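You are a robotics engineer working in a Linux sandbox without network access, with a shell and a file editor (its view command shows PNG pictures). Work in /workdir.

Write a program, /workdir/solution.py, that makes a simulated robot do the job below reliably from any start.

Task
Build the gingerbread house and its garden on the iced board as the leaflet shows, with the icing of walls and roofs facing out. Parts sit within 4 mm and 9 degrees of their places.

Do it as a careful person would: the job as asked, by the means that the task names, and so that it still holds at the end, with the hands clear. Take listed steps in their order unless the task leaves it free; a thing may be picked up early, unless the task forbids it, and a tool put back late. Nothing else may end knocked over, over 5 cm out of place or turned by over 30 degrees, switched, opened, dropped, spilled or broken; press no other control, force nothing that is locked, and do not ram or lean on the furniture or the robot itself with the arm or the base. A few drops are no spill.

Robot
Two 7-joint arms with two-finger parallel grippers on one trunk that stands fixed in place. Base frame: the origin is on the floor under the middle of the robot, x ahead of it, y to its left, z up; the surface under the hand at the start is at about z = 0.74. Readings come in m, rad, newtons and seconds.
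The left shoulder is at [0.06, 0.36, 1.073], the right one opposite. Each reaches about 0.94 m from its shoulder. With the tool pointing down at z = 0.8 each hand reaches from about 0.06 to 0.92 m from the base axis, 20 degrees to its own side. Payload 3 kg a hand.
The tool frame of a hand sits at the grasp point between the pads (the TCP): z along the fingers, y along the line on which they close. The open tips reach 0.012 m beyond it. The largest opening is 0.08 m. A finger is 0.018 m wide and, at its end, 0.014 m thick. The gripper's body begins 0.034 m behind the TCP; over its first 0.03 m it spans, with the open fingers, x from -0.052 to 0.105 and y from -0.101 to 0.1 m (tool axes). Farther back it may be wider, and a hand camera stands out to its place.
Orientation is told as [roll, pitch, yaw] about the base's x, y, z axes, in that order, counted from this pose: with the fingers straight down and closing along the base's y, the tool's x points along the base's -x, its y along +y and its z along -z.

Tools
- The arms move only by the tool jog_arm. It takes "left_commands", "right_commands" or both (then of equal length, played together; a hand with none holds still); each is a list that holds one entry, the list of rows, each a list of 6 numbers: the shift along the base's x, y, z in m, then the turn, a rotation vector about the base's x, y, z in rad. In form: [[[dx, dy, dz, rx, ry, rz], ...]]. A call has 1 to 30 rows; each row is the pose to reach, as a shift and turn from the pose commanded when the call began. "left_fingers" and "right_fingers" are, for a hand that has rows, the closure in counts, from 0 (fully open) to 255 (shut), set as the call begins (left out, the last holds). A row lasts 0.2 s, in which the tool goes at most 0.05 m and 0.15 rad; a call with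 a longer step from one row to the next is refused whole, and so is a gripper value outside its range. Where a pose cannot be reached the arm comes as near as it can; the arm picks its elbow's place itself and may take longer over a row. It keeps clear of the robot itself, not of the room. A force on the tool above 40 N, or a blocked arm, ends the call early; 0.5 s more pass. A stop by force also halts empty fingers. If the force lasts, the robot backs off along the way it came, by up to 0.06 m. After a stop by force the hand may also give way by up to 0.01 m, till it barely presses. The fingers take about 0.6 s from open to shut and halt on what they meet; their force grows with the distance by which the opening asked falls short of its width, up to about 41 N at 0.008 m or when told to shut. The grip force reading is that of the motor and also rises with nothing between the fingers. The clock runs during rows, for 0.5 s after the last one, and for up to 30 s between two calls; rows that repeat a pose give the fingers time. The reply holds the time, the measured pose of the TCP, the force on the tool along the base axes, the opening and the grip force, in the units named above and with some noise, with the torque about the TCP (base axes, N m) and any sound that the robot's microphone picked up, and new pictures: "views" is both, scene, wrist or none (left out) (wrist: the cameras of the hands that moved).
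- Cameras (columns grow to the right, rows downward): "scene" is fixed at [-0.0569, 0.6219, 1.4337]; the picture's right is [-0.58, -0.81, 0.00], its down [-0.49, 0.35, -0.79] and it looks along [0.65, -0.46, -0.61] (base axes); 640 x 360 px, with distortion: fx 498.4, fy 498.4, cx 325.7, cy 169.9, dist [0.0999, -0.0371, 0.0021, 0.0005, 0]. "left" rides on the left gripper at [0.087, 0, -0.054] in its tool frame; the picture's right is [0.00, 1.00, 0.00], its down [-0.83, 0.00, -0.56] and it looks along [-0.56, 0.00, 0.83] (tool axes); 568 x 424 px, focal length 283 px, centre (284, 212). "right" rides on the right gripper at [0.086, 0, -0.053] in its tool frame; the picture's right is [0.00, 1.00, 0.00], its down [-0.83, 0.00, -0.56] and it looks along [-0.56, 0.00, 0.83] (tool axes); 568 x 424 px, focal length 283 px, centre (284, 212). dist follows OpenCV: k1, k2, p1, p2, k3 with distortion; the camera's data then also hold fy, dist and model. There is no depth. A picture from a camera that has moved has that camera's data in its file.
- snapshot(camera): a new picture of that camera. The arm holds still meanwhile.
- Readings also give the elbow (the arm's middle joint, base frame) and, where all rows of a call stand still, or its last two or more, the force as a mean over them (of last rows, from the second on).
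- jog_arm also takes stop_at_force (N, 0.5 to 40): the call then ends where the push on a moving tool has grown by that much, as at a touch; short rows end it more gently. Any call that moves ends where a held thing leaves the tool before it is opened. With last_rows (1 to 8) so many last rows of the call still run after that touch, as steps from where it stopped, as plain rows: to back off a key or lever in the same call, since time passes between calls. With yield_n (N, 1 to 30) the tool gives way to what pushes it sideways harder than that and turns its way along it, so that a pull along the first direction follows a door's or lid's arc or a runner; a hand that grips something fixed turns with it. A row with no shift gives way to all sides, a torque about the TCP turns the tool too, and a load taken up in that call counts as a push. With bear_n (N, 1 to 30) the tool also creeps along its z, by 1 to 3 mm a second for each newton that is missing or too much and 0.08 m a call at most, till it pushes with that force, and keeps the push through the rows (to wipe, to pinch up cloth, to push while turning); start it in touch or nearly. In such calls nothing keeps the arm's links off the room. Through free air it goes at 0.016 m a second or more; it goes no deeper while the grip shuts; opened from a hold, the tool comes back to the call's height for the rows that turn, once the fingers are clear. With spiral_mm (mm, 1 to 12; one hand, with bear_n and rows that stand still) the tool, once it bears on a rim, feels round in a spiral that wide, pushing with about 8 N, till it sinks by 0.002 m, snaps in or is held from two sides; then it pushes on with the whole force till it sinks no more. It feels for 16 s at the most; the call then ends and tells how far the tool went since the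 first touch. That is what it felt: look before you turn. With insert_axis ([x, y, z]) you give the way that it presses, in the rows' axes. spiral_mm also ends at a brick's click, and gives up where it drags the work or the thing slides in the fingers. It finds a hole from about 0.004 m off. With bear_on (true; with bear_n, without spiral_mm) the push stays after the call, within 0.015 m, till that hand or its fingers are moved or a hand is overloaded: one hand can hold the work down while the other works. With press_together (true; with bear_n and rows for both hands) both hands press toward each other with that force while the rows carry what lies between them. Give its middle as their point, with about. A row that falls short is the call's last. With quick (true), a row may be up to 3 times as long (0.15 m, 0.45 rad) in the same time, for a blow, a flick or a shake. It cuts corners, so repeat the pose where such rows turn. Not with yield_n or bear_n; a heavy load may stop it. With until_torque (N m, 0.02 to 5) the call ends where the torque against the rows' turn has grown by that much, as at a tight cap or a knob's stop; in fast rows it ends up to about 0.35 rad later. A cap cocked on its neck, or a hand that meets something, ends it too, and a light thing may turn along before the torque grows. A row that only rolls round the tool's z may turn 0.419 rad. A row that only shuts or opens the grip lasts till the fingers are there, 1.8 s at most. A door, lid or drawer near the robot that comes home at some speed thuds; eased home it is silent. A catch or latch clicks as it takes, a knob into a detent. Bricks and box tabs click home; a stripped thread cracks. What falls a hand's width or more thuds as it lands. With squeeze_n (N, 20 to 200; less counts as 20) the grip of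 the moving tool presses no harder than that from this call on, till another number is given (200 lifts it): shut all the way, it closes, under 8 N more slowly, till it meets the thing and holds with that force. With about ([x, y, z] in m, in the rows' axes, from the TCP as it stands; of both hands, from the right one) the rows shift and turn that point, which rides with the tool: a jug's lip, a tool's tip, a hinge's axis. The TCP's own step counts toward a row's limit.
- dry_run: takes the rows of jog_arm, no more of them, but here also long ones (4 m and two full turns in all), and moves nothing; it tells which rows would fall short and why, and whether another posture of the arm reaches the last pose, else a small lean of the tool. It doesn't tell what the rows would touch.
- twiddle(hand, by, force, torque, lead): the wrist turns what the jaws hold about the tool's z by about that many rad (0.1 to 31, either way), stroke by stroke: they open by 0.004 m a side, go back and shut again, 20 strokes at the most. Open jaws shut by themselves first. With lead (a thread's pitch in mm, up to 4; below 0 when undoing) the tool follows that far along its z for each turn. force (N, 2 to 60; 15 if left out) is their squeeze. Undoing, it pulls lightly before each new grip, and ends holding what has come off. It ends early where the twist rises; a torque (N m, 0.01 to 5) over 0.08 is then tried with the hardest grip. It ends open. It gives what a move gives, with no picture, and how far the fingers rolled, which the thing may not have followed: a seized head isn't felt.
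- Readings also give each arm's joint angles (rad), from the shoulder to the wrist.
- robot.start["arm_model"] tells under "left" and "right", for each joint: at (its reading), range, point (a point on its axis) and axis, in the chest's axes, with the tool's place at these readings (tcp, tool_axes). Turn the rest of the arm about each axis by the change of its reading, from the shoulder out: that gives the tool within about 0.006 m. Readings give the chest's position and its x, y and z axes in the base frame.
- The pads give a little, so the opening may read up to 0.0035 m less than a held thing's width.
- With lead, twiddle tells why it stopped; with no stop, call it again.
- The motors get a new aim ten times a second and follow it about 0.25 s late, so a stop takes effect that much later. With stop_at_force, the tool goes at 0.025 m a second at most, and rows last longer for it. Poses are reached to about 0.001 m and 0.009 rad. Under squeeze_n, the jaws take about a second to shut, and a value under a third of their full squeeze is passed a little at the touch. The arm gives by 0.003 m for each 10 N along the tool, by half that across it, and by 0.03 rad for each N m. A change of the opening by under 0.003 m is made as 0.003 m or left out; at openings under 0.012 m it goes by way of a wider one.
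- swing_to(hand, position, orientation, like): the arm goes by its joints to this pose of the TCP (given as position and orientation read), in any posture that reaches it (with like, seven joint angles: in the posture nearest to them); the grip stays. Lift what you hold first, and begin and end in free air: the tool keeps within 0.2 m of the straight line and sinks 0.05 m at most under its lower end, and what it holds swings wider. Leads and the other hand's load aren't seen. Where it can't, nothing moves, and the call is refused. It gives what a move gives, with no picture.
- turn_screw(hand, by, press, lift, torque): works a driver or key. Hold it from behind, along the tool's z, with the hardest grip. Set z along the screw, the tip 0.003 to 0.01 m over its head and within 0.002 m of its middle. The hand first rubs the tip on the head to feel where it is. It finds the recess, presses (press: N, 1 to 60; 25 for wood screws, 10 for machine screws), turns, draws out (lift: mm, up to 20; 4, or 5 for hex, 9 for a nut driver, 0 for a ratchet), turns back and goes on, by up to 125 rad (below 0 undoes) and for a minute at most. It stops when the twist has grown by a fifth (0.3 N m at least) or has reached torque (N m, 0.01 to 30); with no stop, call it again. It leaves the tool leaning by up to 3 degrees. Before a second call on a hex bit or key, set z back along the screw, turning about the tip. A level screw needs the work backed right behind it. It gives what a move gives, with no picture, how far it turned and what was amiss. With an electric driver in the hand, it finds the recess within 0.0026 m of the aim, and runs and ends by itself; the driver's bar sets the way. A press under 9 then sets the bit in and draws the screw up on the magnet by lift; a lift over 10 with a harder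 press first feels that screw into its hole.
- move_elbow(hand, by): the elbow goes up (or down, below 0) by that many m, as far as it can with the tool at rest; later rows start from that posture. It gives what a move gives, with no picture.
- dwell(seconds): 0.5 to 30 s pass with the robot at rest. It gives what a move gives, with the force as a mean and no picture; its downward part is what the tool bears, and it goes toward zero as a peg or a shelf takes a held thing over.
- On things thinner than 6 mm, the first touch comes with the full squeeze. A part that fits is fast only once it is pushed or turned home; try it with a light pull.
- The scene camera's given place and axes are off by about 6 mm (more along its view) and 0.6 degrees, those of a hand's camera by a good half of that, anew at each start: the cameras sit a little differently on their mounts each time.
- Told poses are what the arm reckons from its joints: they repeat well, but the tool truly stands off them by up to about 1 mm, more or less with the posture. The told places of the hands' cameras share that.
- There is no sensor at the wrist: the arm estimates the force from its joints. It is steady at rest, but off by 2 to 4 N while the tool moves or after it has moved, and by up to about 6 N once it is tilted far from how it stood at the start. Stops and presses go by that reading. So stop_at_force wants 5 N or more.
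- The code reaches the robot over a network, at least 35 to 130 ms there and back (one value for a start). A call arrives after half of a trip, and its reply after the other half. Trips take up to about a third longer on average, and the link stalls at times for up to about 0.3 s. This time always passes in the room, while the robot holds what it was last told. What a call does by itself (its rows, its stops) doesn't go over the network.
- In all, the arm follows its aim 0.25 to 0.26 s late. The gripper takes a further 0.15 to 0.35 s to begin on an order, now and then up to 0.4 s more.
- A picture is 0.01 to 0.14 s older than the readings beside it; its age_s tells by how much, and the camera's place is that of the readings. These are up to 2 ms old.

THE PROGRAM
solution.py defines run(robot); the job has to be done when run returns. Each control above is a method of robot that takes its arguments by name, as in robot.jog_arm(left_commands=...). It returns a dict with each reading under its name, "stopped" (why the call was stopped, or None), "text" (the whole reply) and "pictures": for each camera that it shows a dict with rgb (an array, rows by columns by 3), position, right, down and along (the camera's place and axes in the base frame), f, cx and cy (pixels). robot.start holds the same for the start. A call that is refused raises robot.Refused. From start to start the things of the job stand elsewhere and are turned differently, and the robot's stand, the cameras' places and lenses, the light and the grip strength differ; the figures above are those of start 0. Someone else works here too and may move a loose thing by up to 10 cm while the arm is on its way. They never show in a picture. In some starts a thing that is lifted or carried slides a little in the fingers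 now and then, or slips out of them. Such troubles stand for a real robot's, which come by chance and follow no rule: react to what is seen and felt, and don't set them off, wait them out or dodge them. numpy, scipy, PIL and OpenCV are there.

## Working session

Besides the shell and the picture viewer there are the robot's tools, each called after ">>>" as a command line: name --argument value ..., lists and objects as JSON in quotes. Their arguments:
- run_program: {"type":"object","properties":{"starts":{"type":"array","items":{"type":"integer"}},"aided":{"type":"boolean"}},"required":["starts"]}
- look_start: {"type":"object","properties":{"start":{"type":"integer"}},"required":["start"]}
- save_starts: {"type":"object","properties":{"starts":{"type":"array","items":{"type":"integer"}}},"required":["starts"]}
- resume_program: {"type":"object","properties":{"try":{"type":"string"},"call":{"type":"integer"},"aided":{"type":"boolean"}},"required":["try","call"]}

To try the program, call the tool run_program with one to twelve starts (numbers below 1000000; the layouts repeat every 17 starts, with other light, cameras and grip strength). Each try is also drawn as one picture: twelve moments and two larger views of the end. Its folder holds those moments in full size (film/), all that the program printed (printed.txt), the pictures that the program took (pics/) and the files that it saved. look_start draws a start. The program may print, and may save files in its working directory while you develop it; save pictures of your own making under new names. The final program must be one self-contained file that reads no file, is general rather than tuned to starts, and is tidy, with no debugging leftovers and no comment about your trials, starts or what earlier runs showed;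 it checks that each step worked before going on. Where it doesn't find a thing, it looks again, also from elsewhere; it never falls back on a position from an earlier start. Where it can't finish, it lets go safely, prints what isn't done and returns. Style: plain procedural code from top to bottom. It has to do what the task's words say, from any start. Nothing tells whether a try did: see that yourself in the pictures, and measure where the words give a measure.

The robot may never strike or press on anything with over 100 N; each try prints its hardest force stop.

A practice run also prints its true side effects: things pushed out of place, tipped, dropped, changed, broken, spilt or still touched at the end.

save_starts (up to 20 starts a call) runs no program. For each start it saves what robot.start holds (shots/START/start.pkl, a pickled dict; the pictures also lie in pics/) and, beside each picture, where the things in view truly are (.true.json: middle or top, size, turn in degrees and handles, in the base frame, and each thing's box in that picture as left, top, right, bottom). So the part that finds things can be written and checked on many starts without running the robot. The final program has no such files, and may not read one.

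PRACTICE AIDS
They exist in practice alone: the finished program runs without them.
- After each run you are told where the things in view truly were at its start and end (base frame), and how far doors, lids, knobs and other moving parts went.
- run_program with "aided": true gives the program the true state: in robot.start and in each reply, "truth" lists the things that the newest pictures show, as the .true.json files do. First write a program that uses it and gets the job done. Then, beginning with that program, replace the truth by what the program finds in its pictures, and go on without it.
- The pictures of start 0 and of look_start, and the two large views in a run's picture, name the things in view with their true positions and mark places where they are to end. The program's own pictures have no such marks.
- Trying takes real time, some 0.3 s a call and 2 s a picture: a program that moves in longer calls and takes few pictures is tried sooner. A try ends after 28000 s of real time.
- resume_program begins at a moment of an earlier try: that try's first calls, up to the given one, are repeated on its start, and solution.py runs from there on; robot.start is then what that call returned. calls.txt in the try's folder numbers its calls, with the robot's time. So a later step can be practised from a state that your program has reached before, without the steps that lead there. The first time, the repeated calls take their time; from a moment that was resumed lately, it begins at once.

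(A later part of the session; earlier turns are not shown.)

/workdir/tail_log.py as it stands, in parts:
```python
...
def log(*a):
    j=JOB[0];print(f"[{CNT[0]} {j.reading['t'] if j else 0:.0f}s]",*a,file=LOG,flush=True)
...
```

>>> run_program --starts '[22,9,36,0,14]' --aided true

```text
start 22: the program ran to its end; ended at 2382 s after 1204 calls; force stops 0; side effects: none; picture: runs/014_start22/film.png
truly, at the start (base frame, m): gingerbread side wall middle [0.68, 0.245, 0.781], turned -90.0 degrees; gingerbread side wall middle [0.68, -0.245, 0.781], turned -90.0 degrees; gingerbread door gable middle [0.755, 0.245, 0.796], turned -90.0 degrees; gingerbread window gable middle [0.755, -0.245, 0.796], turned -90.0 degrees; gingerbread roof middle [0.492, 0.261, 0.75], turned -33.0 degrees; gingerbread roof middle [0.481, -0.249, 0.75], turned 166.0 degrees; gingerbread ridge middle [0.61, 0.245, 0.763], turned -90.0 degrees; gingerbread chimney middle [0.835, 0.345, 0.76], turned 43.0 degrees; gingerbread door middle [0.54, -0.41, 0.769], turned -90.0 degrees; tall fir foot middle [0.68, 0.385, 0.788], turned -90.0 degrees; tall fir tip middle [0.755, 0.385, 0.79], turned -90.0 degrees; short fir foot middle [0.68, -0.385, 0.776], turned -90.0 degrees; short fir tip middle [0.755, -0.385, 0.777], turned -90.0 degrees; gingerbread fence middle [0.61, -0.22, 0.764], turned -90.0 degrees; gingerbread fence middle [0.61, -0.33, 0.764], turned -90.0 degrees; gumdrop middle [0.439, 0.41, 0.752], turned -3.0 degrees
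truly, at the end (base frame, m): gingerbread side wall middle [0.661, 0.032, 0.791], turned -180.0 degrees; gingerbread side wall middle [0.661, -0.034, 0.791], turned 0.0 degrees; gingerbread door gable middle [0.618, -0.001, 0.814], turned -90.0 degrees; gingerbread window gable middle [0.704, 0.0, 0.814], turned 90.0 degrees; gingerbread roof middle [0.657, 0.036, 0.848], turned -90.0 degrees; gingerbread roof middle [0.661, -0.037, 0.848], turned -90.0 degrees; gingerbread ridge middle [0.661, 0.0, 0.865], turned 0.0 degrees; gingerbread chimney middle [0.835, 0.345, 0.76], turned 43.0 degrees; gingerbread door middle [0.593, 0.005, 0.779], turned 35.0 degrees; tall fir foot middle [0.66, 0.108, 0.798], turned -90.0 degrees; tall fir tip middle [0.66, 0.108, 0.808], turned 0.0 degrees; short fir foot middle [0.66, -0.108, 0.786], turned -89.0 degrees; short fir tip middle [0.66, -0.107, 0.795], turned 1.0 degrees; gingerbread fence middle [0.61, -0.22, 0.764], turned -90.0 degrees; gingerbread fence middle [0.61, -0.33, 0.764], turned -90.0 degrees; gumdrop middle [0.562, -0.03, 0.766], turned -131.0 degrees
right roof: the left hand finds no way
right roof: the left hand finds no way
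right roof: the left hand finds no way
right roof: the right hand finds no way
right roof: the right hand finds no way
right roof: the roof is not seen well in the left hand
chimney: no way was found to move the chimney
chimney: no way was found to move the chimney
chimney: no way was found to move the chimney
chimney: no way was found to move the chimney
chimney: no way was found to move the chimney
chimney: no way was found to move the chimney
chimney: no way was found to move the chimney
chimney: no way was found to move the chimney
chimney: no way was found to move the chimney
chimney: no way was found to move the chimney
chimney: no way was found to move the chimney
chimney: no way was found to move the chimney
chimney: no way was found to move the chimney
chimney: no way was found to move the chimney
short fir tip: the right hand did not get hold of the short fir tip: wrong width
right red gumdrop: the left hand finds no way
1204 calls 2749s real 366s cpu

start 9: the program ran to its end; ended at 2354 s after 1255 calls; force stops 0; side effects: gb chimney broken; picture: runs/014_start9/film.png
truly, at the start (base frame, m): gingerbread side wall middle [0.78, 0.445, 0.781], turned -90.0 degrees; gingerbread side wall middle [0.78, -0.045, 0.781], turned -90.0 degrees; gingerbread door gable middle [0.855, 0.445, 0.796], turned -90.0 degrees; gingerbread window gable middle [0.855, -0.045, 0.796], turned -90.0 degrees; gingerbread roof middle [0.616, 0.45, 0.75], turned 138.0 degrees; gingerbread roof middle [0.605, -0.059, 0.75], turned -53.0 degrees; gingerbread ridge middle [0.71, 0.445, 0.763], turned -90.0 degrees; gingerbread chimney middle [0.612, 0.594, 0.76], turned 60.0 degrees; gingerbread door middle [0.64, -0.21, 0.769], turned -90.0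 degrees; tall fir foot middle [0.78, 0.585, 0.788], turned -90.0 degrees; tall fir tip middle [0.855, 0.585, 0.79], turned -90.0 degrees; short fir foot middle [0.78, -0.185, 0.776], turned -90.0 degrees; short fir tip middle [0.855, -0.185, 0.777], turned -90.0 degrees; gingerbread fence middle [0.71, -0.02, 0.764], turned -90.0 degrees; gingerbread fence middle [0.71, -0.13, 0.764], turned -90.0 degrees; gumdrop middle [0.632, 0.671, 0.752], turned -58.0 degrees
truly, at the end (base frame, m): gingerbread side wall middle [0.76, 0.233, 0.791], turned 180.0 degrees; gingerbread side wall middle [0.76, 0.167, 0.791], turned 0.0 degrees; gingerbread door gable middle [0.717, 0.2, 0.814], turned -90.0 degrees; gingerbread window gable middle [0.803, 0.2, 0.814], turned 90.0 degrees; gingerbread roof middle [0.76, 0.236, 0.848], turned -90.0 degrees; gingerbread roof middle [0.76, 0.164, 0.848], turned 90.0 degrees; gingerbread ridge middle [0.76, 0.2, 0.865], turned 1.0 degrees; gingerbread chimney middle [0.629, 0.515, 0.76], turned 55.0 degrees; gingerbread door middle [0.693, 0.205, 0.779], turned 35.0 degrees; tall fir foot middle [0.78, 0.585, 0.788], turned -90.0 degrees; tall fir tip middle [0.855, 0.585, 0.79], turned -90.0 degrees; gingerbread fence middle [0.71, -0.02, 0.764], turned -90.0 degrees; gumdrop middle [0.632, 0.671, 0.752], turned -58.0 degrees; gumdrop middle [0.56, 0.266, 0.752], turned 123.0 degrees; iced slate board middle [0.72, 0.2, 0.751], turned -90.0 degrees; leaflet middle [1.042, 0.098, 0.873], turned -83.0 degrees
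left roof: the roof is not seen well in the left hand
right roof: the roof is not seen well in the left hand
chimney: the left hand did not get hold of the chimney: wrong width
chimney: the chimney is not where it was
chimney: no way was found to move the chimney
chimney: no way was found to move the chimney
chimney: no way was found to move the chimney
chimney: no way was found to move the chimney
chimney: no way was found to move the chimney
chimney: no way was found to move the chimney
chimney: no way was found to move the chimney
chimney: no way was found to move the chimney
chimney: no way was found to move the chimney
chimney: no way was found to move the chimney
chimney: no way was found to move the chimney
chimney: no way was found to move the chimney
1255 calls 2747s real 359s cpu

start 36: the program ran to its end; ended at 2710 s after 1255 calls; force stops 0; side effects: none; picture: runs/014_start36/film.png
truly, at the start (base frame, m): gingerbread side wall middle [0.68, 0.345, 0.781], turned -90.0 degrees; gingerbread side wall middle [0.68, -0.145, 0.781], turned -90.0 degrees; gingerbread door gable middle [0.755, 0.345, 0.796], turned -90.0 degrees; gingerbread window gable middle [0.755, -0.145, 0.796], turned -90.0 degrees; gingerbread roof middle [0.514, 0.424, 0.75], turned -45.0 degrees; gingerbread roof middle [0.49, -0.202, 0.75], turned -125.0 degrees; gingerbread ridge middle [0.61, 0.345, 0.763], turned -90.0 degrees; gingerbread chimney middle [0.901, 0.401, 0.76], turned -15.0 degrees; gingerbread door middle [0.54, -0.31, 0.769], turned -90.0 degrees; tall fir foot middle [0.68, 0.485, 0.788], turned -90.0 degrees; tall fir tip middle [0.755, 0.485, 0.79], turned -90.0 degrees; short fir foot middle [0.68, -0.285, 0.776], turned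 -90.0 degrees; short fir tip middle [0.755, -0.285, 0.777], turned -90.0 degrees; gingerbread fence middle [0.61, -0.12, 0.764], turned -90.0 degrees; gingerbread fence middle [0.61, -0.23, 0.764], turned -90.0 degrees; gumdrop middle [0.532, 0.554, 0.752], turned -95.0 degrees
truly, at the end (base frame, m): gingerbread side wall middle [0.66, 0.133, 0.791], turned -180.0 degrees; gingerbread side wall middle [0.66, 0.067, 0.791], turned 0.0 degrees; gingerbread door gable middle [0.617, 0.1, 0.814], turned -90.0 degrees; gingerbread window gable middle [0.703, 0.099, 0.814], turned 90.0 degrees; gingerbread roof middle [0.657, 0.136, 0.848], turned -90.0 degrees; gingerbread roof middle [0.66, 0.062, 0.849], turned 88.0 degrees; gingerbread ridge middle [0.66, 0.1, 0.865], turned 0.0 degrees; gingerbread chimney middle [0.901, 0.401, 0.76], turned -15.0 degrees; gingerbread door middle [0.592, 0.105, 0.779], turned -145.0 degrees; tall fir foot middle [0.66, 0.208, 0.798], turned -90.0 degrees; tall fir tip middle [0.755, 0.485, 0.79], turned -90.0 degrees; short fir foot middle [0.66, -0.009, 0.786], turned -90.0 degrees; short fir tip middle [0.755, -0.285, 0.777], turned -90.0 degrees; gingerbread fence middle [0.61, -0.12, 0.764], turned -90.0 degrees; gingerbread fence middle [0.61, -0.23, 0.764], turned -90.0 degrees; gumdrop middle [0.532, 0.554, 0.752], turned -95.0 degrees
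door: the right hand was stopped on its way: out of reach
right roof: the roof is not seen well in the left hand
chimney: no way was found to move the chimney
chimney: no way was found to move the chimney
chimney: no way was found to move the chimney
chimney: no way was found to move the chimney
chimney: no way was found to move the chimney
chimney: no way was found to move the chimney
chimney: no way was found to move the chimney
chimney: no way was found to move the chimney
chimney: no way was found to move the chimney
chimney: no way was found to move the chimney
chimney: no way was found to move the chimney
chimney: no way was found to move the chimney
chimney: no way was found to move the chimney
chimney: no way was found to move the chimney
right roof: no way was found to move the roof
right roof: no way was found to move the roof
right roof: no way was found to move the roof
right roof: no way was found to move the roof
right roof: no way was found to move the roof
right roof: no way was found to move the roof
right roof: no way was found to move the roof
right roof: no way was found to move the roof
right roof: no way was found to move the roof
right roof: no way was found to move the roof
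right roof: no way was found to move the roof
1255 calls 2747s real 385s cpu

start 0: the program ran to its end; ended at 2080 s after 1002 calls; force stops 1, the hardest at 40 N; side effects: none; picture: runs/014_start0/film.png
truly, at the start (base frame, m): gingerbread side wall middle [0.68, 0.295, 0.781], turned -90.0 degrees; gingerbread side wall middle [0.68, -0.195, 0.781], turned -90.0 degrees; gingerbread door gable middle [0.755, 0.295, 0.796], turned -90.0 degrees; gingerbread window gable middle [0.755, -0.195, 0.796], turned -90.0 degrees; gingerbread roof middle [0.545, 0.358, 0.75], turned -3.0 degrees; gingerbread roof middle [0.493, -0.23, 0.75], turned -70.0 degrees; gingerbread ridge middle [0.61, 0.295, 0.763], turned -90.0 degrees; gingerbread chimney middle [0.848, 0.258, 0.76], turned -26.0 degrees; gingerbread door middle [0.54, -0.36, 0.769], turned -90.0 degrees; tall fir foot middle [0.68, 0.435, 0.788], turned -90.0 degrees; tall fir tip middle [0.755, 0.435, 0.79], turned -90.0 degrees; short fir foot middle [0.68, -0.335, 0.776], turned -90.0 degrees; short fir tip middle [0.755, -0.335, 0.777], turned -90.0 degrees; gingerbread fence middle [0.61, -0.17, 0.764], turned -90.0 degrees; gingerbread fence middle [0.61, -0.28, 0.764], turned -90.0 degrees; gumdrop middle [0.731, 0.493, 0.752], turned 5.0 degrees
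truly, at the end (base frame, m): gingerbread side wall middle [0.66, 0.083, 0.791], turned -180.0 degrees; gingerbread side wall middle [0.66, 0.017, 0.791], turned 0.0 degrees; gingerbread door gable middle [0.617, 0.05, 0.814], turned -90.0 degrees; gingerbread window gable middle [0.703, 0.049, 0.814], turned 90.0 degrees; gingerbread roof middle [0.657, 0.085, 0.848], turned 90.0 degrees; gingerbread roof middle [0.659, 0.013, 0.848], turned -90.0 degrees; gingerbread ridge middle [0.66, 0.05, 0.865], turned 0.0 degrees; gingerbread chimney middle [0.66, 0.05, 0.89], turned -90.0 degrees; gingerbread door middle [0.593, 0.055, 0.779], turned 35.0 degrees; tall fir foot middle [0.66, 0.158, 0.798], turned -90.0 degrees; tall fir tip middle [0.66, 0.158, 0.808], turned 0.0 degrees; short fir foot middle [0.68, -0.335, 0.776], turned -90.0 degrees; short fir tip middle [0.755, -0.335, 0.777], turned -90.0 degrees; gingerbread fence middle [0.53, 0.143, 0.774], turned -90.0 degrees; gingerbread fence middle [0.53, -0.043, 0.774], turned -90.0 degrees; gumdrop middle [0.562, 0.08, 0.766], turned 126.0 degrees
left roof: the roof is not seen well in the left hand
right roof: the left hand finds no way
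short fir foot: the right hand finds no way
short fir foot: the right hand finds no way
short fir foot: the right hand finds no way
short fir foot: the right hand finds no way
short fir foot: the right hand finds no way
short fir foot: the right hand finds no way
short fir foot: the right hand finds no way
short fir foot: the right hand finds no way
short fir foot: the right hand finds no way
short fir foot: the right hand finds no way
short fir foot: the right hand finds no way
short fir foot: the right hand finds no way
short fir foot: the right hand finds no way
short fir foot: the right hand finds no way
tall fir tip: the right hand cannot make way
left wall: no way was found to move the side wall
1002 calls 2706s real 571s cpu

start 14: the simulator could not run this start; take another
```

```bash
cd /workdir; cat > lg.sh <<'E'
#!/bin/bash
# lg.sh run from to
awk -v a=${2:-0} -v b=${3:-99999} '{n=substr($1,2)+0; if(n>=a&&n<=b)print}' runs/$1/log.txt | sed -E 's/\[ +/[/g; s/ +\]/]/g; s/  +/ /g; s/stopped in row ([0-9]+) \([a-z]+ hand\): the force on the tool/r\1/; s/-0\. /0 /g; s/ yaw(-?[0-9]+)\.0/ y\1/' | cut -c1-${4:-170}
E
chmod +x lg.sh; for s in 22 9 36 0; do echo == $s; ./lg.sh 014_start$s | grep -E "CALIB|PLACED" | sed -E 's/array//g' | cut -c1-135 | tail -n +2; done
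```

```text
== 22
[68 107s] CALIB 0.78 4s [620.2 0.6 761.][0. 0 0.] [('[1.6 0.1 -0.7][-0.4 0.2 0.1]', ([0 , -0.5, -0.1]), ([-0.1, 0.3, -0.8])), ('[1. 2.8
[95 178s] PLACED side wall s0.83 n540 stay/2 [0.5 0. -0.][0 0. -0.1] TRUE[-0.8 -1.7 1.] y180 tilt0
[124 229s] PLACED side wall s0.90 n621 stay/1 [0.3 0.1 -0.][0 0. 0.1] TRUE[-0.6 -0.8 1.] y0 tilt0
[152 285s] PLACED window gable s0.82 n516 stay/2 [0.6 -0.2 -0.1][0 0. -0.1] TRUE[-0.1 -0.5 1.5] y90 tilt0
[188 361s] PLACED door gable s0.69 n266 stay/5 [0.4 -0.3 0.][0 0. 0.2] TRUE[0. -1.4 1.5] y-90 tilt0
[219 419s] PLACED door s0.83 n209 stay/2 [0.3 -0.1 0.][0 0. -0.] TRUE[0.1 -0.6 1.1] y90 tilt0
[285 526s] PLACED door s0.87 n179 stay/2 [0.7 0.7 0.][0 0. 0.1] TRUE[-0.8 -1.4 1.1] y35 tilt0
[314 573s] PLACED roof s0.86 n462 MOVED from 0.57/2 [-3.5 0.2 -0.3][-1. 0.1 -0.1] TRUE[-0.4 3.8 5.2] y-90 tilt45
[518 915s] PLACED roof s0.70 n274 MOVED from 0.60/5 [-0.1 -1.4 0.2][-0.4 0.1 0.1] TRUE[0.3 -5.9 4.9] y-90 tilt45
[551 984s] PLACED ridge s0.79 n298 MOVED from 0.41/2 [0.2 0.5 -1.4][0 0. 0.] TRUE[-0.1 -1.1 1.4] y0 tilt0
[990 1933s] PLACED tall fir foot s0.90 n442 stay/1 [-0.4 0.3 -0.][0 0. -0.2] TRUE[0.1 -0.9 1.5] y-90 tilt0
[1021 1990s] PLACED short fir foot s0.86 n406 stay/2 [0.3 -0.1 -0.][0 0. 0.3] TRUE[-0.6 -0.5 0.5] y-90 tilt0
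[1050 2053s] PLACED tall fir tip s0.78 n380 stay/2 [0.2 0.2 -0.][0 0. 0.] TRUE[-0.2 -1.1 1.] y0 tilt0
[1127 2213s] PLACED short fir tip s0.72 n242 MOVED from 0.48/5 [-0.3 0.9 -0.][0 0. 0.5] TRUE[-0.2 -0.5 1.] y1 tilt0
[1162 2293s] PLACED red gumdrop s0.91 n96 MOVED from 0.54/2 [-0.8 0.5 -2.5][0 0. -0.] TRUE[-122.5 378.9 -13.2] y-3 tilt0
[1204 2382s] PLACED red gumdrop s0.87 n136 MOVED from 0.61/2 [-0.3 0. -4.9][0 0. -0.] TRUE[0. -0.6 0.8] y-131 tilt0
== 9
[71 127s] CALIB 0.78 3s [720. 199.6 760.8][0. 0 -0.] [('[0.1 1.1 -4.][0 0. 0.]', ([0 , 0.4, -0.4]), ([-0.3, -0.3, -0.6])), ('[0.5 -0.7 
[97 199s] PLACED side wall s0.96 n583 stay/1 [0.1 0.1 -0.][0 0. 0.2] TRUE[-0.1 0.4 1.2] y-180 tilt0
[125 250s] PLACED side wall s0.82 n376 stay/2 [-0.1 0 -0.][0 0. 0.1] TRUE[0.1 0.5 1.2] y0 tilt0
[153 296s] PLACED window gable s0.76 n352 stay/2 [0.1 0.5 0.][0 0 -0.] TRUE[-0.1 0.4 1.7] y-90 tilt0
[183 358s] PLACED window gable s0.94 n220 stay/1 [0.1 0.4 -0.][0 0. -0.] TRUE[-0.1 -0.1 1.7] y90 tilt0
[212 413s] PLACED door gable s0.64 n459 stay/5 [0. 0.4 0.][0 0. -0.2] TRUE[0 0.2 1.7] y-90 tilt0
[241 473s] PLACED door s0.92 n117 MOVED from 0.80/2 [-0.6 -0.3 0.][0 0. -0.6] TRUE[0.6 0.8 1.4] y35 tilt0
[270 519s] PLACED roof s0.69 n357 MOVED from 0.34/5 [2.4 1.5 -0.4][0 -0.1 0.2] TRUE[0.4 4.6 5.9] y90 tilt45
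[298 566s] PLACED roof s0.85 n361 MOVED from 0.40/2 [-5.2 -0.5 -0.9][-0.8 0. 0.3] TRUE[0 5.3 6.] y90 tilt45
[325 607s] PLACED roof s0.81 n434 MOVED from 0.49/2 [-3.2 -0.8 -1.1][-2.1 0.2 -0.] TRUE[0 5.1 5.8] y90 tilt45
[351 644s] PLACED roof s0.68 n359 MOVED from 0.28/7 [-5.7 -0.6 -0.8][-0.3 0.4 -0.5] TRUE[-0.4 5.6 6.2] y90 tilt45
[377 677s] PLACED roof s0.60 n357 MOVED from 0.27/5 [2.8 -0.6 -0.8][-0.6 0.3 -0.3] TRUE[0. 5.5 6.1] y90 tilt45
[403 710s] PLACED roof s0.69 n355 MOVED from 0.34/5 [3.1 -0.7 -0.9][-0.4 0.5 -0.6] TRUE[-0.1 5.7 6.3] y90 tilt45
[448 772s] PLACED roof s0.85 n400 MOVED from 0.40/2 [-3.1 0.5 0.1][-0.9 0.3 -0.1] TRUE[0. 4.9 5.7] y-90 tilt45
[477 817s] PLACED roof s0.57 n407 stay/5 [-0.5 0.5 -0.2][0.1 -0.1 -0.1] TRUE[0.3 4.6 5.7] y-90 tilt45
[572 957s] PLACED roof s0.81 n120 MOVED from 0.64/2 [0.6 -0.7 -0.2][0. -0.1 -0.6] TRUE[-0.3 -5. 5.7] y89 tilt45
[601 1013s] PLACED ridge s0.82 n212 MOVED from 0.60/2 [0.2 0.3 -0.9][0 0. -0.3] TRUE[-0.2 0.9 1.1] y0 tilt0
[635 1066s] PLACED roof s0.59 n320 stay/5 [0 0 0.8][-0.3 0.1 0.2] TRUE[0 6.2 4.8] y-90 tilt45
== 36
[70 116s] CALIB 0.77 3s [619.4 99. 761.4][0 0.1 -0.1] [('[1.1 -3.3 0.9][0. 0.2 -0.2]', ([0.1, 0. , -0.1]), ([-0.6, -0.7, -0.7])), ('[-3
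[101 195s] PLACED side wall s0.97 n584 stay/1 [0.3 0 0.1][0. -0.1 0.1] TRUE[0.3 1. 0.6] y-180 tilt0
[128 242s] PLACED side wall s0.93 n699 MOVED from 0.84/2 [0.5 0.1 0.][0. -0.1 -0.2] TRUE[0.2 0.9 0.6] y0 tilt0
[161 305s] PLACED window gable s0.94 n594 stay/1 [0.1 -0.4 0.1][0. -0.1 0.1] TRUE[0.2 1.4 1.1] y90 tilt0
[190 366s] PLACED door gable s0.64 n388 stay/5 [-0.4 0.4 -0.][0. -0.1 0.2] TRUE[0.7 0.6 1.1] y-90 tilt0
[266 516s] PLACED door s0.84 n192 MOVED from 0.70/2 [0.1 -0.1 0.][0. 0. -0.7] TRUE[0.5 1. 0.8] y90 tilt0
[306 593s] PLACED door s0.80 n211 MOVED from 0.57/2 [-0.3 0.4 -0.][0. -0.1 0.1] TRUE[0 0.6 0.8] y-145 tilt0
[336 644s] PLACED roof s0.75 n474 MOVED from 0.39/5 [-2.4 0.7 -0.3][-0.8 0.1 -0.1] TRUE[-0.1 5.8 5.] y-90 tilt45
[381 730s] PLACED roof s0.54 n355 MOVED from 0.40/9 [-3. -3. 1.1][-2. 1.7 -2.8] TRUE[1.6 -4.7 5.6] y89 tilt41
[413 796s] PLACED ridge s0.88 n264 MOVED from 0.52/2 [-0.1 0 -1.][0. -0.1 -0.2] TRUE[0.6 1. 0.7] y0 tilt0
[694 1510s] PLACED tall fir foot s0.76 n460 stay/2 [-0.8 0.2 0.1][0. -0.1 -0.1] TRUE[0.3 0.8 1.1] y-90 tilt1
[725 1565s] PLACED short fir foot s0.72 n403 stay/2 [0.7 -0.5 -0.][0. -0.1 0.1] TRUE[0 0.5 0.1] y-90 tilt0
== 0
[69 108s] CALIB 0.76 4s [619.2 49.7 760.7][0 0. -0.] [('[2. 0.5 1.4][0 0. 0.1]', ([0.1, 0.4, -0.6]), ([-0.6, -0.3, -1.1])), ('[0.6 -3.2
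[97 181s] PLACED side wall s0.95 n566 MOVED from 0.83/2 [0.7 0.4 0.1][0. 0 0.1] TRUE[0.1 0 1.3] y-180 tilt0
[126 236s] PLACED side wall s0.85 n637 stay/2 [0.1 0.3 0.][0. 0 0.] TRUE[0.7 0 1.3] y0 tilt0
[154 293s] PLACED window gable s0.83 n461 stay/2 [-0.3 0.3 0.1][0. 0 -0.2] TRUE[0.8 0.7 1.8] y90 tilt0
[183 354s] PLACED door gable s0.66 n395 stay/5 [-0.3 0.1 -0.][0. 0 -0.1] TRUE[0.7 0. 1.8] y-90 tilt0
[232 452s] PLACED door s0.84 n130 stay/2 [0.1 -0.2 -0.][0. 0 -0.2] TRUE[0.8 0.5 1.4] y35 tilt0
[277 528s] PLACED roof s0.87 n366 MOVED from 0.48/2 [-3. 0. -0.9][-0.5 0.4 0.1] TRUE[0.5 4.6 6.3] y90 tilt45
[344 658s] PLACED roof s0.75 n242 MOVED from 0.30/2 [-1.2 -2.1 -0.][-0.3 0. -0.2] TRUE[0.1 -4.8 5.5] y-90 tilt45
[371 713s] PLACED ridge s0.86 n286 MOVED from 0.46/2 [0. 0.2 -1.4][0. 0 -0.2] TRUE[0.7 -0.3 1.7] y0 tilt0
[397 753s] PLACED chimney s0.66 n138 MOVED from 0.33/5 [0.5 0 -0.7][0. 0 0.3] TRUE[0.2 -0.1 1.2] y-90 tilt0
[423 799s] PLACED tall fir foot s0.79 n459 stay/2 [-0.1 0.5 0.1][0. 0 0.3] TRUE[0.9 -0.1 1.8] y-90 tilt0
[725 1477s] PLACED tall fir tip s0.68 n237 MOVED from 0.51/5 [-0.2 0.2 0.1][0. 0 0.9] TRUE[1. -0.2 1.3] y0 tilt0
[758 1540s] PLACED red gumdrop s0.96 n158 MOVED from 0.58/2 [0.3 0.1 -5.][0. 0 0.] TRUE[0.4 0.2 1.1] y126 tilt0
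[799 1628s] PLACED red gumdrop s0.92 n105 MOVED from 0.38/8 [0.6 -0.5 -5.1][0. 0 0.] TRUE[0.1 60.8 1.1] y126 tilt0
[835 1710s] PLACED yellow gumdrop s0.91 n120 MOVED from 0.34/2 [0.6 0.4 -5.1][0. 0 -0.] TRUE[34.2 -0.1 1.1] y126 tilt0
[866 1778s] PLACED yellow gumdrop s0.85 n118 MOVED from 0.26/2 [0.6 0.5 -5.1][0. 0 -0.] TRUE[34.2 59.8 1.1] y126 tilt0
[905 1866s] PLACED fence s0.90 n405 stay/1 [0.3 -0.2 -0.][0. 0 -0.4] TRUE[0.5 0.5 1.3] y-90 tilt0
[938 1933s] PLACED fence s0.89 n335 stay/1 [0.3 0.1 -0.1][0. 0 -0.2] TRUE[0.5 0.2 1.3] y-90 tilt0
```

```bash
cd /workdir && ./lg.sh 014_start9 241 352 190; echo; ./lg.sh 014_start22 285 551 190 | grep -v "search "
```

```text
[241 473s] PLACED door s0.92 n117 MOVED from 0.80/2 [-0.6 -0.3 0.][0 0. -0.6] TRUE[0.6 0.8 1.4] y35 tilt0
[241 473s] STEP left roof
[241 473s] PLAN roof 3s l w22 p[0 -14 31] z[0. 0. -1.] c0.7 g7.0 s0.0 > l w22 p[0 -14 31] z[0 -0.71 -0.71] c1.0 g8.0 s0.0 GOAL
[247 487s] watch [586.4 187.4 1013.8][129.5 81.6 64.6]
[248 488s] grip s0.98 c1.0 n286 MOVED from 0.80/2 [0. -1.8 0.][0.3 0.8 -0.2] TRUE[-0.6 1.6 1.9] y138 tilt0
[252 495s] opening 0.0193 F [0.2, -0.6, 7.4]
[258 503s] held s0.44 n296 MOVED from 0.27/21 ch [-2.1 -3.9 0.1][0.1 0.2 0.4] goal [-2.9 -3.2 27.8][0.2 0.5 0.2] TRUE[1.5 11.4 4.8] y89 tilt45
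[262 508s] held s0.44 n259 stay/21 ch [0. 0.3 -0.][0.1 0. -0.1] goal [-0.3 -0.5 10.6][0.3 0.3 -0.2] TRUE[2.2 10.8 5.] y88 tilt45
[266 513s] held s0.41 n241 stay/21 ch [0.1 0.2 -0.1][0.1 0. -0.] goal [0 0. 0.8][0.4 0.3 -0.3] TRUE[1.9 11.2 4.9] y88 tilt45
[270 519s] PLACED roof s0.69 n357 MOVED from 0.34/5 [2.4 1.5 -0.4][0 -0.1 0.2] TRUE[0.4 4.6 5.9] y90 tilt45
[270 519s] STEP left roof
[270 519s] PLAN roof 2s l w22 p[0 -17 31] z[0. 0 -1.] c0.8 g8.0 s0.0 > l w22 p[0 -17 31] z[0. 0. -1.] c0.8 g8.0 s0.0 GOAL
[277 538s] watch [629.8 8. 1003.3][38.2 139.2 80.3]
[278 539s] grip s0.88 c0.9 n176 stay/1 [0.4 -0.6 -0.][0 -0.1 0.] TRUE[0. 5.2 5.9] y90 tilt45
[282 546s] opening 0.0191 F [-1.5, -1.2, 3.8]
[287 551s] held s0.51 n356 MOVED from 0.40/21 ch [3.8 -0.7 -0.8][0.6 -0.1 0.4] goal [4. -0.5 26.9][0.3 -0.3 0.5] TRUE[-5.2 5.7 5.7] y90 tilt45
[291 556s] held s0.50 n344 stay/21 ch [0.5 0 0.][0 -0.1 -0.] goal [0.4 -0.6 11.][-0.3 0 -0.1] TRUE[-5.5 5.6 5.4] y90 tilt45
[294 561s] held s0.48 n332 stay/21 ch [0.1 -0.2 0.1][0 0. -0.1] goal [0.3 0.2 0.8][-0.3 0 -0.2] TRUE[-5.3 5.8 5.6] y90 tilt45
[298 566s] PLACED roof s0.85 n361 MOVED from 0.40/2 [-5.2 -0.5 -0.9][-0.8 0. 0.3] TRUE[0 5.3 6.] y90 tilt45
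[298 566s] STEP left roof
[298 566s] PLAN roof 2s l w22 p[0 -17 31] z[0 -0.01 -1.] c0.8 g6.8 s0.0 > l w22 p[0 -17 31] z[0. 0. -1.] c0.8 g8.0 s0.0 GOAL
[305 581s] watch [759.6 91. 979.6][-131.9 0.5 0.6]
[306 582s] grip s0.89 c0.9 n174 stay/1 [0.2 -0.2 -0.3][0 0 -0.] TRUE[-0.2 5.5 6.4] y90 tilt45
[310 589s] opening 0.0191 F [-1.1, 0.7, 4.5]
[315 594s] held s0.53 n416 MOVED from 0.33/20 ch [2.3 -0.1 0.5][0.6 0. 0.] goal [2.3 -0.5 27.8][0.2 0.1 0.1] TRUE[-3.6 4.7 4.8] y90 tilt44
[318 598s] held s0.56 n395 stay/5 ch [0. -0.1 -0.][0.1 -0.1 0.] goal [0. -0.2 10.4][0.2 0.1 0.2] TRUE[-4.3 5.4 5.2] y90 tilt44
[321 602s] held s0.53 n364 MOVED from 0.33/21 ch [1.6 -1.4 -1.1][-2.4 0. 0.1] goal [1.6 -1.5 -0.3][-2.1 0.1 0.2] TRUE[-4.8 5.7 6.] y90 tilt44
[325 607s] PLACED roof s0.81 n434 MOVED from 0.49/2 [-3.2 -0.8 -1.1][-2.1 0.2 -0.] TRUE[0 5.1 5.8] y90 tilt45
[325 607s] STEP left roof
[325 607s] PLAN roof 2s l w22 p[0 -17 31] z[0 -0.04 -1.] c0.8 g8.0 s0.0 > l w22 p[0 -17 31] z[0. 0. -1.] c0.8 g8.0 s0.0 GOAL
[330 617s] watch [578.4 129.1 972.2][-139.4 -36.8 -79.9]
[331 618s] grip s0.88 c1.0 n174 stay/2 [0.1 -0.2 -0.3][0. -0.1 -0.1] TRUE[-0.1 5.4 6.2] y90 tilt45
[335 625s] opening 0.0191 F [0.2, 1.1, 4.2]
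[340 629s] held s0.64 n381 MOVED from 0.31/6 ch [4.8 0.7 0.9][2.7 -0.7 -0.2] goal [4.5 0.1 29.3][2.6 -0.7 -0.1] TRUE[-5.3 5. 5.2] y89 tilt43
[344 634s] held s0.48 n339 stay/21 ch [-0.2 0 0.1][0. 0.1 -0.2] goal [0. -0.7 10.7][-0.1 0 -0.2] TRUE[-6.1 5.8 4.7] y90 tilt45
[347 638s] held s0.36 n252 stay/21 ch [0. -0.3 0.][-0.1 0.1 -0.1] goal [-0.4 0 0.8][-0.1 0. -0.3] TRUE[-5.7 5.1 5.6] y90 tilt45
[351 644s] PLACED roof s0.68 n359 MOVED from 0.28/7 [-5.7 -0.6 -0.8][-0.3 0.4 -0.5] TRUE[-0.4 5.6 6.2] y90 tilt45
[351 644s] STEP left roof
[351 644s] PLAN roof 2s l w22 p[0 -17 31] z[-0.01 0 -1.] c0.8 g6.6 s0.0 > l w22 p[0 -17 31] z[0. 0. -1.] c0.8 g8.0 s0.0 GOAL

[285 526s] PLACED door s0.87 n179 stay/2 [0.7 0.7 0.][0 0. 0.1] TRUE[-0.8 -1.4 1.1] y35 tilt0
[285 526s] STEP left roof
[285 526s] PLAN roof 3s l w22 p[0 -17 29] z[-0.42 0.27 -0.87] c0.9 g6.2 s0.0 > l w22 p[0 -17 29] z[0. -0.26 -0.97] c1.0 g8.0 s0.0 GOAL
[291 541s] watch [659.9 -145.1 1010.7][-51.4 -142.2 -63.]
[292 542s] grip s0.98 c1.0 n248 stay/1 [-0.2 -0.1 0.][-0.1 0. -0.] TRUE[-0.7 -0.9 1.] y-33 tilt0
[294 545s] STOP left r8 changed by as much F [0.8, -1.6, -1.1] at [0.4925, 0.2618, 0.762]
[297 550s] opening 0.0195 F [0.5, -1.3, -0.5]
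[303 559s] held s0.50 n459 MOVED from 0.32/21 ch [3.7 0.5 -0.1][-0.8 0.4 0.5] goal [3.3 0.8 27.9][-0.7 0.5 0.9] TRUE[-4.7 3.3 5.] y-90 tilt45
[307 564s] held s0.52 n442 stay/21 ch [0.2 -0.3 -0.][0. 0. -0.1] goal [-0.3 -0.2 11.][0 0. -0.1] TRUE[-4.5 3.6 5.2] y-91 tilt44
[310 568s] held s0.44 n409 stay/21 ch [0.3 -0.3 -0.][-0.3 -0.3 -0.2] goal [0.3 -0.3 0.8][-0.4 -0.3 -0.3] TRUE[-3.9 3.5 5.3] y-91 tilt45
[314 573s] PLACED roof s0.86 n462 MOVED from 0.57/2 [-3.5 0.2 -0.3][-1. 0.1 -0.1] TRUE[-0.4 3.8 5.2] y-90 tilt45
[314 573s] STEP right roof
[314 573s] PLAN roof 1s l w22 p[2 -16 28] z[0.25 0.07 -0.97] c0.9 g6.7 s0.0 > l w22 p[2 -16 28] z[0.13 0.52 -0.84] c1.0 g8.0 s0.0 GOAL
[318 584s] TROUBLE the left hand finds no way s0.86 n462
[342 622s] NEAR [0.48 -0.25 0.76] 1s missing [] 0
[342 622s] STEP right roof
[342 622s] PLAN roof 1s l w22 p[3 -16 29] z[0.18 0.19 -0.97] c0.9 g6.7 s0.0 > l w22 p[3 -16 29] z[0.22 0.59 -0.77] c1.1 g8.0 s0.0 GOAL
[344 628s] TROUBLE the left hand finds no way s0.72 n525
[378 673s] NEAR [0.48 -0.25 0.76] 1s missing [] 0
[378 673s] STEP right roof
[378 673s] PLAN roof 1s l w22 p[-3 -16 33] z[-0.18 -0.19 -0.97] c0.9 g6.7 s0.0 > l w22 p[-3 -16 33] z[0.22 0.59 -0.77] c1.1 g8.0 s0.0 GOAL
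[381 681s] TROUBLE the left hand finds no way s0.87 n734
[402 716s] NEAR [0.48 -0.25 0.76] 1s missing [] 0
[402 716s] STEP right roof
[402 716s] PLAN roof 1s r w22 p[0 -16 35] z[-0.25 0.06 -0.97] c0.9 g5.8 s0.0 > r w22 p[0 -16 35] z[0. 0.5 -0.87] c1.1 g8.0 s0.0 GOAL
[405 724s] TROUBLE the right hand finds no way s0.86 n631
[426 758s] NEAR [0.48 -0.25 0.76] 1s missing [] 0
[426 758s] STEP right roof
[426 758s] PLAN roof 1s r w22 p[2 -16 34] z[-0.19 0.18 -0.97] c1.0 g6.7 s0.0 > r w22 p[2 -16 34] z[-0.13 0.52 -0.84] c1.1 g8.0 s0.0 GOAL
[429 765s] TROUBLE the right hand finds no way s0.85 n626
[450 805s] NEAR [0.48 -0.25 0.76] 1s missing [] 0
[450 805s] STEP right roof
[450 805s] PLAN roof 1s l w22 p[-4 -16 31] z[-0.06 -0.25 -0.97] c0.9 g6.7 s0.0 > l w22 p[-4 -16 31] z[0.26 0.68 -0.68] c1.2 g8.0 s0.0 GOAL
[459 826s] watch [549.7 156.1 1162.][141. 38. 11.9]
[460 827s] grip s0.98 c1.0 n298 stay/1 [-0.8 -0.2 0.4][-0.1 0. 0.2] TRUE[-0.1 -0.4 0.6] y166 tilt0
[464 834s] opening 0.0195 F [-0.1, -1.1, 1.6]
[475 857s] watch [549.7 156.1 1162.][141. 38. 11.9]
[477 858s] held s0.38 n387 stay/21 ch [0.3 -0.3 0.2][0. -0.1 -0.1] goal [-0.4 -0.5 27.3][-0.3 -0.3 0.] TRUE[-0.6 -6.9 3.9] y-90 tilt45
[481 863s] held s0.41 n290 MOVED from 0.27/21 ch [1.1 -0.5 -1.][0.6 -0.1 -0.3] goal [0.9 -0.4 9.8][0.3 -0.4 -0.3] TRUE[-0.8 -6.2 5.5] y-90 tilt45
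[485 867s] held s0.46 n291 stay/21 ch [0 0. -0.2][-0.1 0 0.] goal [0 0.3 10.3][-0.1 -0.1 0.2] TRUE[-0.9 -5.8 5.8] y-89 tilt44
[488 872s] held s0.39 n272 MOVED from 0.30/21 ch [-1.3 1.3 2.9][0.1 0.2 -0.] goal [-1.5 1.2 4.][0. 0.1 0.1] TRUE[0.6 -7.7 3.2] y-89 tilt44
[492 876s] TROUBLE the roof is not seen well in the left hand s0.26 n296
[492 876s] STEP right roof
[492 876s] PLAN roof 0s l w22 p[-4 -17 32] z[-0.25 0.97 0.01] c0.0 > l w22 p[-4 -17 32] z[0.25 0.68 -0.69] c1.3 g8.0 s0.0 GOAL
[498 893s] watch [661.9 186.1 1162.][137.8 -49.9 16.]
[500 895s] held s0.45 n386 stay/21 ch [0.3 0.1 0.1][0 -0.1 -0.] goal [-0.4 0.6 27.8][0. 0.1 -0.1] TRUE[-0.4 -7.1 2.4] y-90 tilt44
[503 898s] held s0.42 n298 MOVED from 0.33/21 ch [-0.8 0.1 -3.4][-0.7 -0.9 -1.8] goal [-0.7 -0.2 7.7][-0.7 -0.8 -1.9] TRUE[1.3 -7. 5.2] y-90 tilt44
[507 902s] held s0.57 n328 MOVED from 0.44/5 ch [1. -1.7 0.4][0.2 0.4 1.7] goal [1.1 -1.5 11.1][0.1 0.5 1.7] TRUE[-0.5 -6. 5.1] y-88 tilt45
[511 906s] held s0.48 n306 stay/21 ch [0 -0.1 -0.3][-0.1 0. -0.] goal [0.4 0.2 11.2][-0.2 0. 0.2] TRUE[-0.4 -5.6 4.9] y-90 tilt45
[514 910s] held s0.38 n243 stay/21 ch [0.3 -0.1 0.4][0.1 0 -0.1] goal [0 -0.4 1.1][-0.2 0 0.1] TRUE[0.1 -6.1 5.] y-89 tilt45
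[518 915s] PLACED roof s0.70 n274 MOVED from 0.60/5 [-0.1 -1.4 0.2][-0.4 0.1 0.1] TRUE[0.3 -5.9 4.9] y-90 tilt45
[518 915s] STEP ridge
[518 915s] PLAN ridge 9s l w6 p[27 0 36] z[0 0 -1.] c0.9 g8.0 s0.0 > l w6 p[27 0 36] z[0. 0. -1.] c1.1 g4.4 s0.0 GOAL
[530 953s] watch [659.9 -282.9 975.7][-44.7 -123.7 -86.2]
[531 954s] grip s0.72 c0.9 n37 stay/2 [-0.2 -0.2 0.2][0 0 -0.] TRUE[-0.1 -0.8 0.8] y-90 tilt0
[535 961s] opening 0.005 F [1.9, -2.6, -0.4]
[541 970s] held s0.93 n357 MOVED from 0.79/2 ch [-0.2 0.4 0.6][0.1 -0.1 0.4] goal [0.3 1.1 41.][0 -0.1 0.3] TRUE[-0.1 -1.7 1.] y0 tilt0
[544 974s] held s0.85 n208 stay/2 ch [0.1 0 0.][0. 0. 0.1] goal [0.2 -0.4 23.7][0. 0 0.3] TRUE[0 -1.2 1.2] y0 tilt0
[547 978s] held s0.73 n211 MOVED from 0.63/5 ch [1. -0.1 -1.4][-0.1 0.1 0.] goal [0.2 0.1 1.2][-0.1 0. 0.3] TRUE[-1.1 -0.7 0.7] y0 tilt0
[551 984s] PLACED ridge s0.79 n298 MOVED from 0.41/2 [0.2 0.5 -1.4][0 0. 0.] TRUE[-0.1 -1.1 1.4] y0 tilt0
[551 984s] STEP chimney
[551 984s] PLAN chimney 1s None
[551 984s] TROUBLE no way was found to move the chimney s0.79 n298
```

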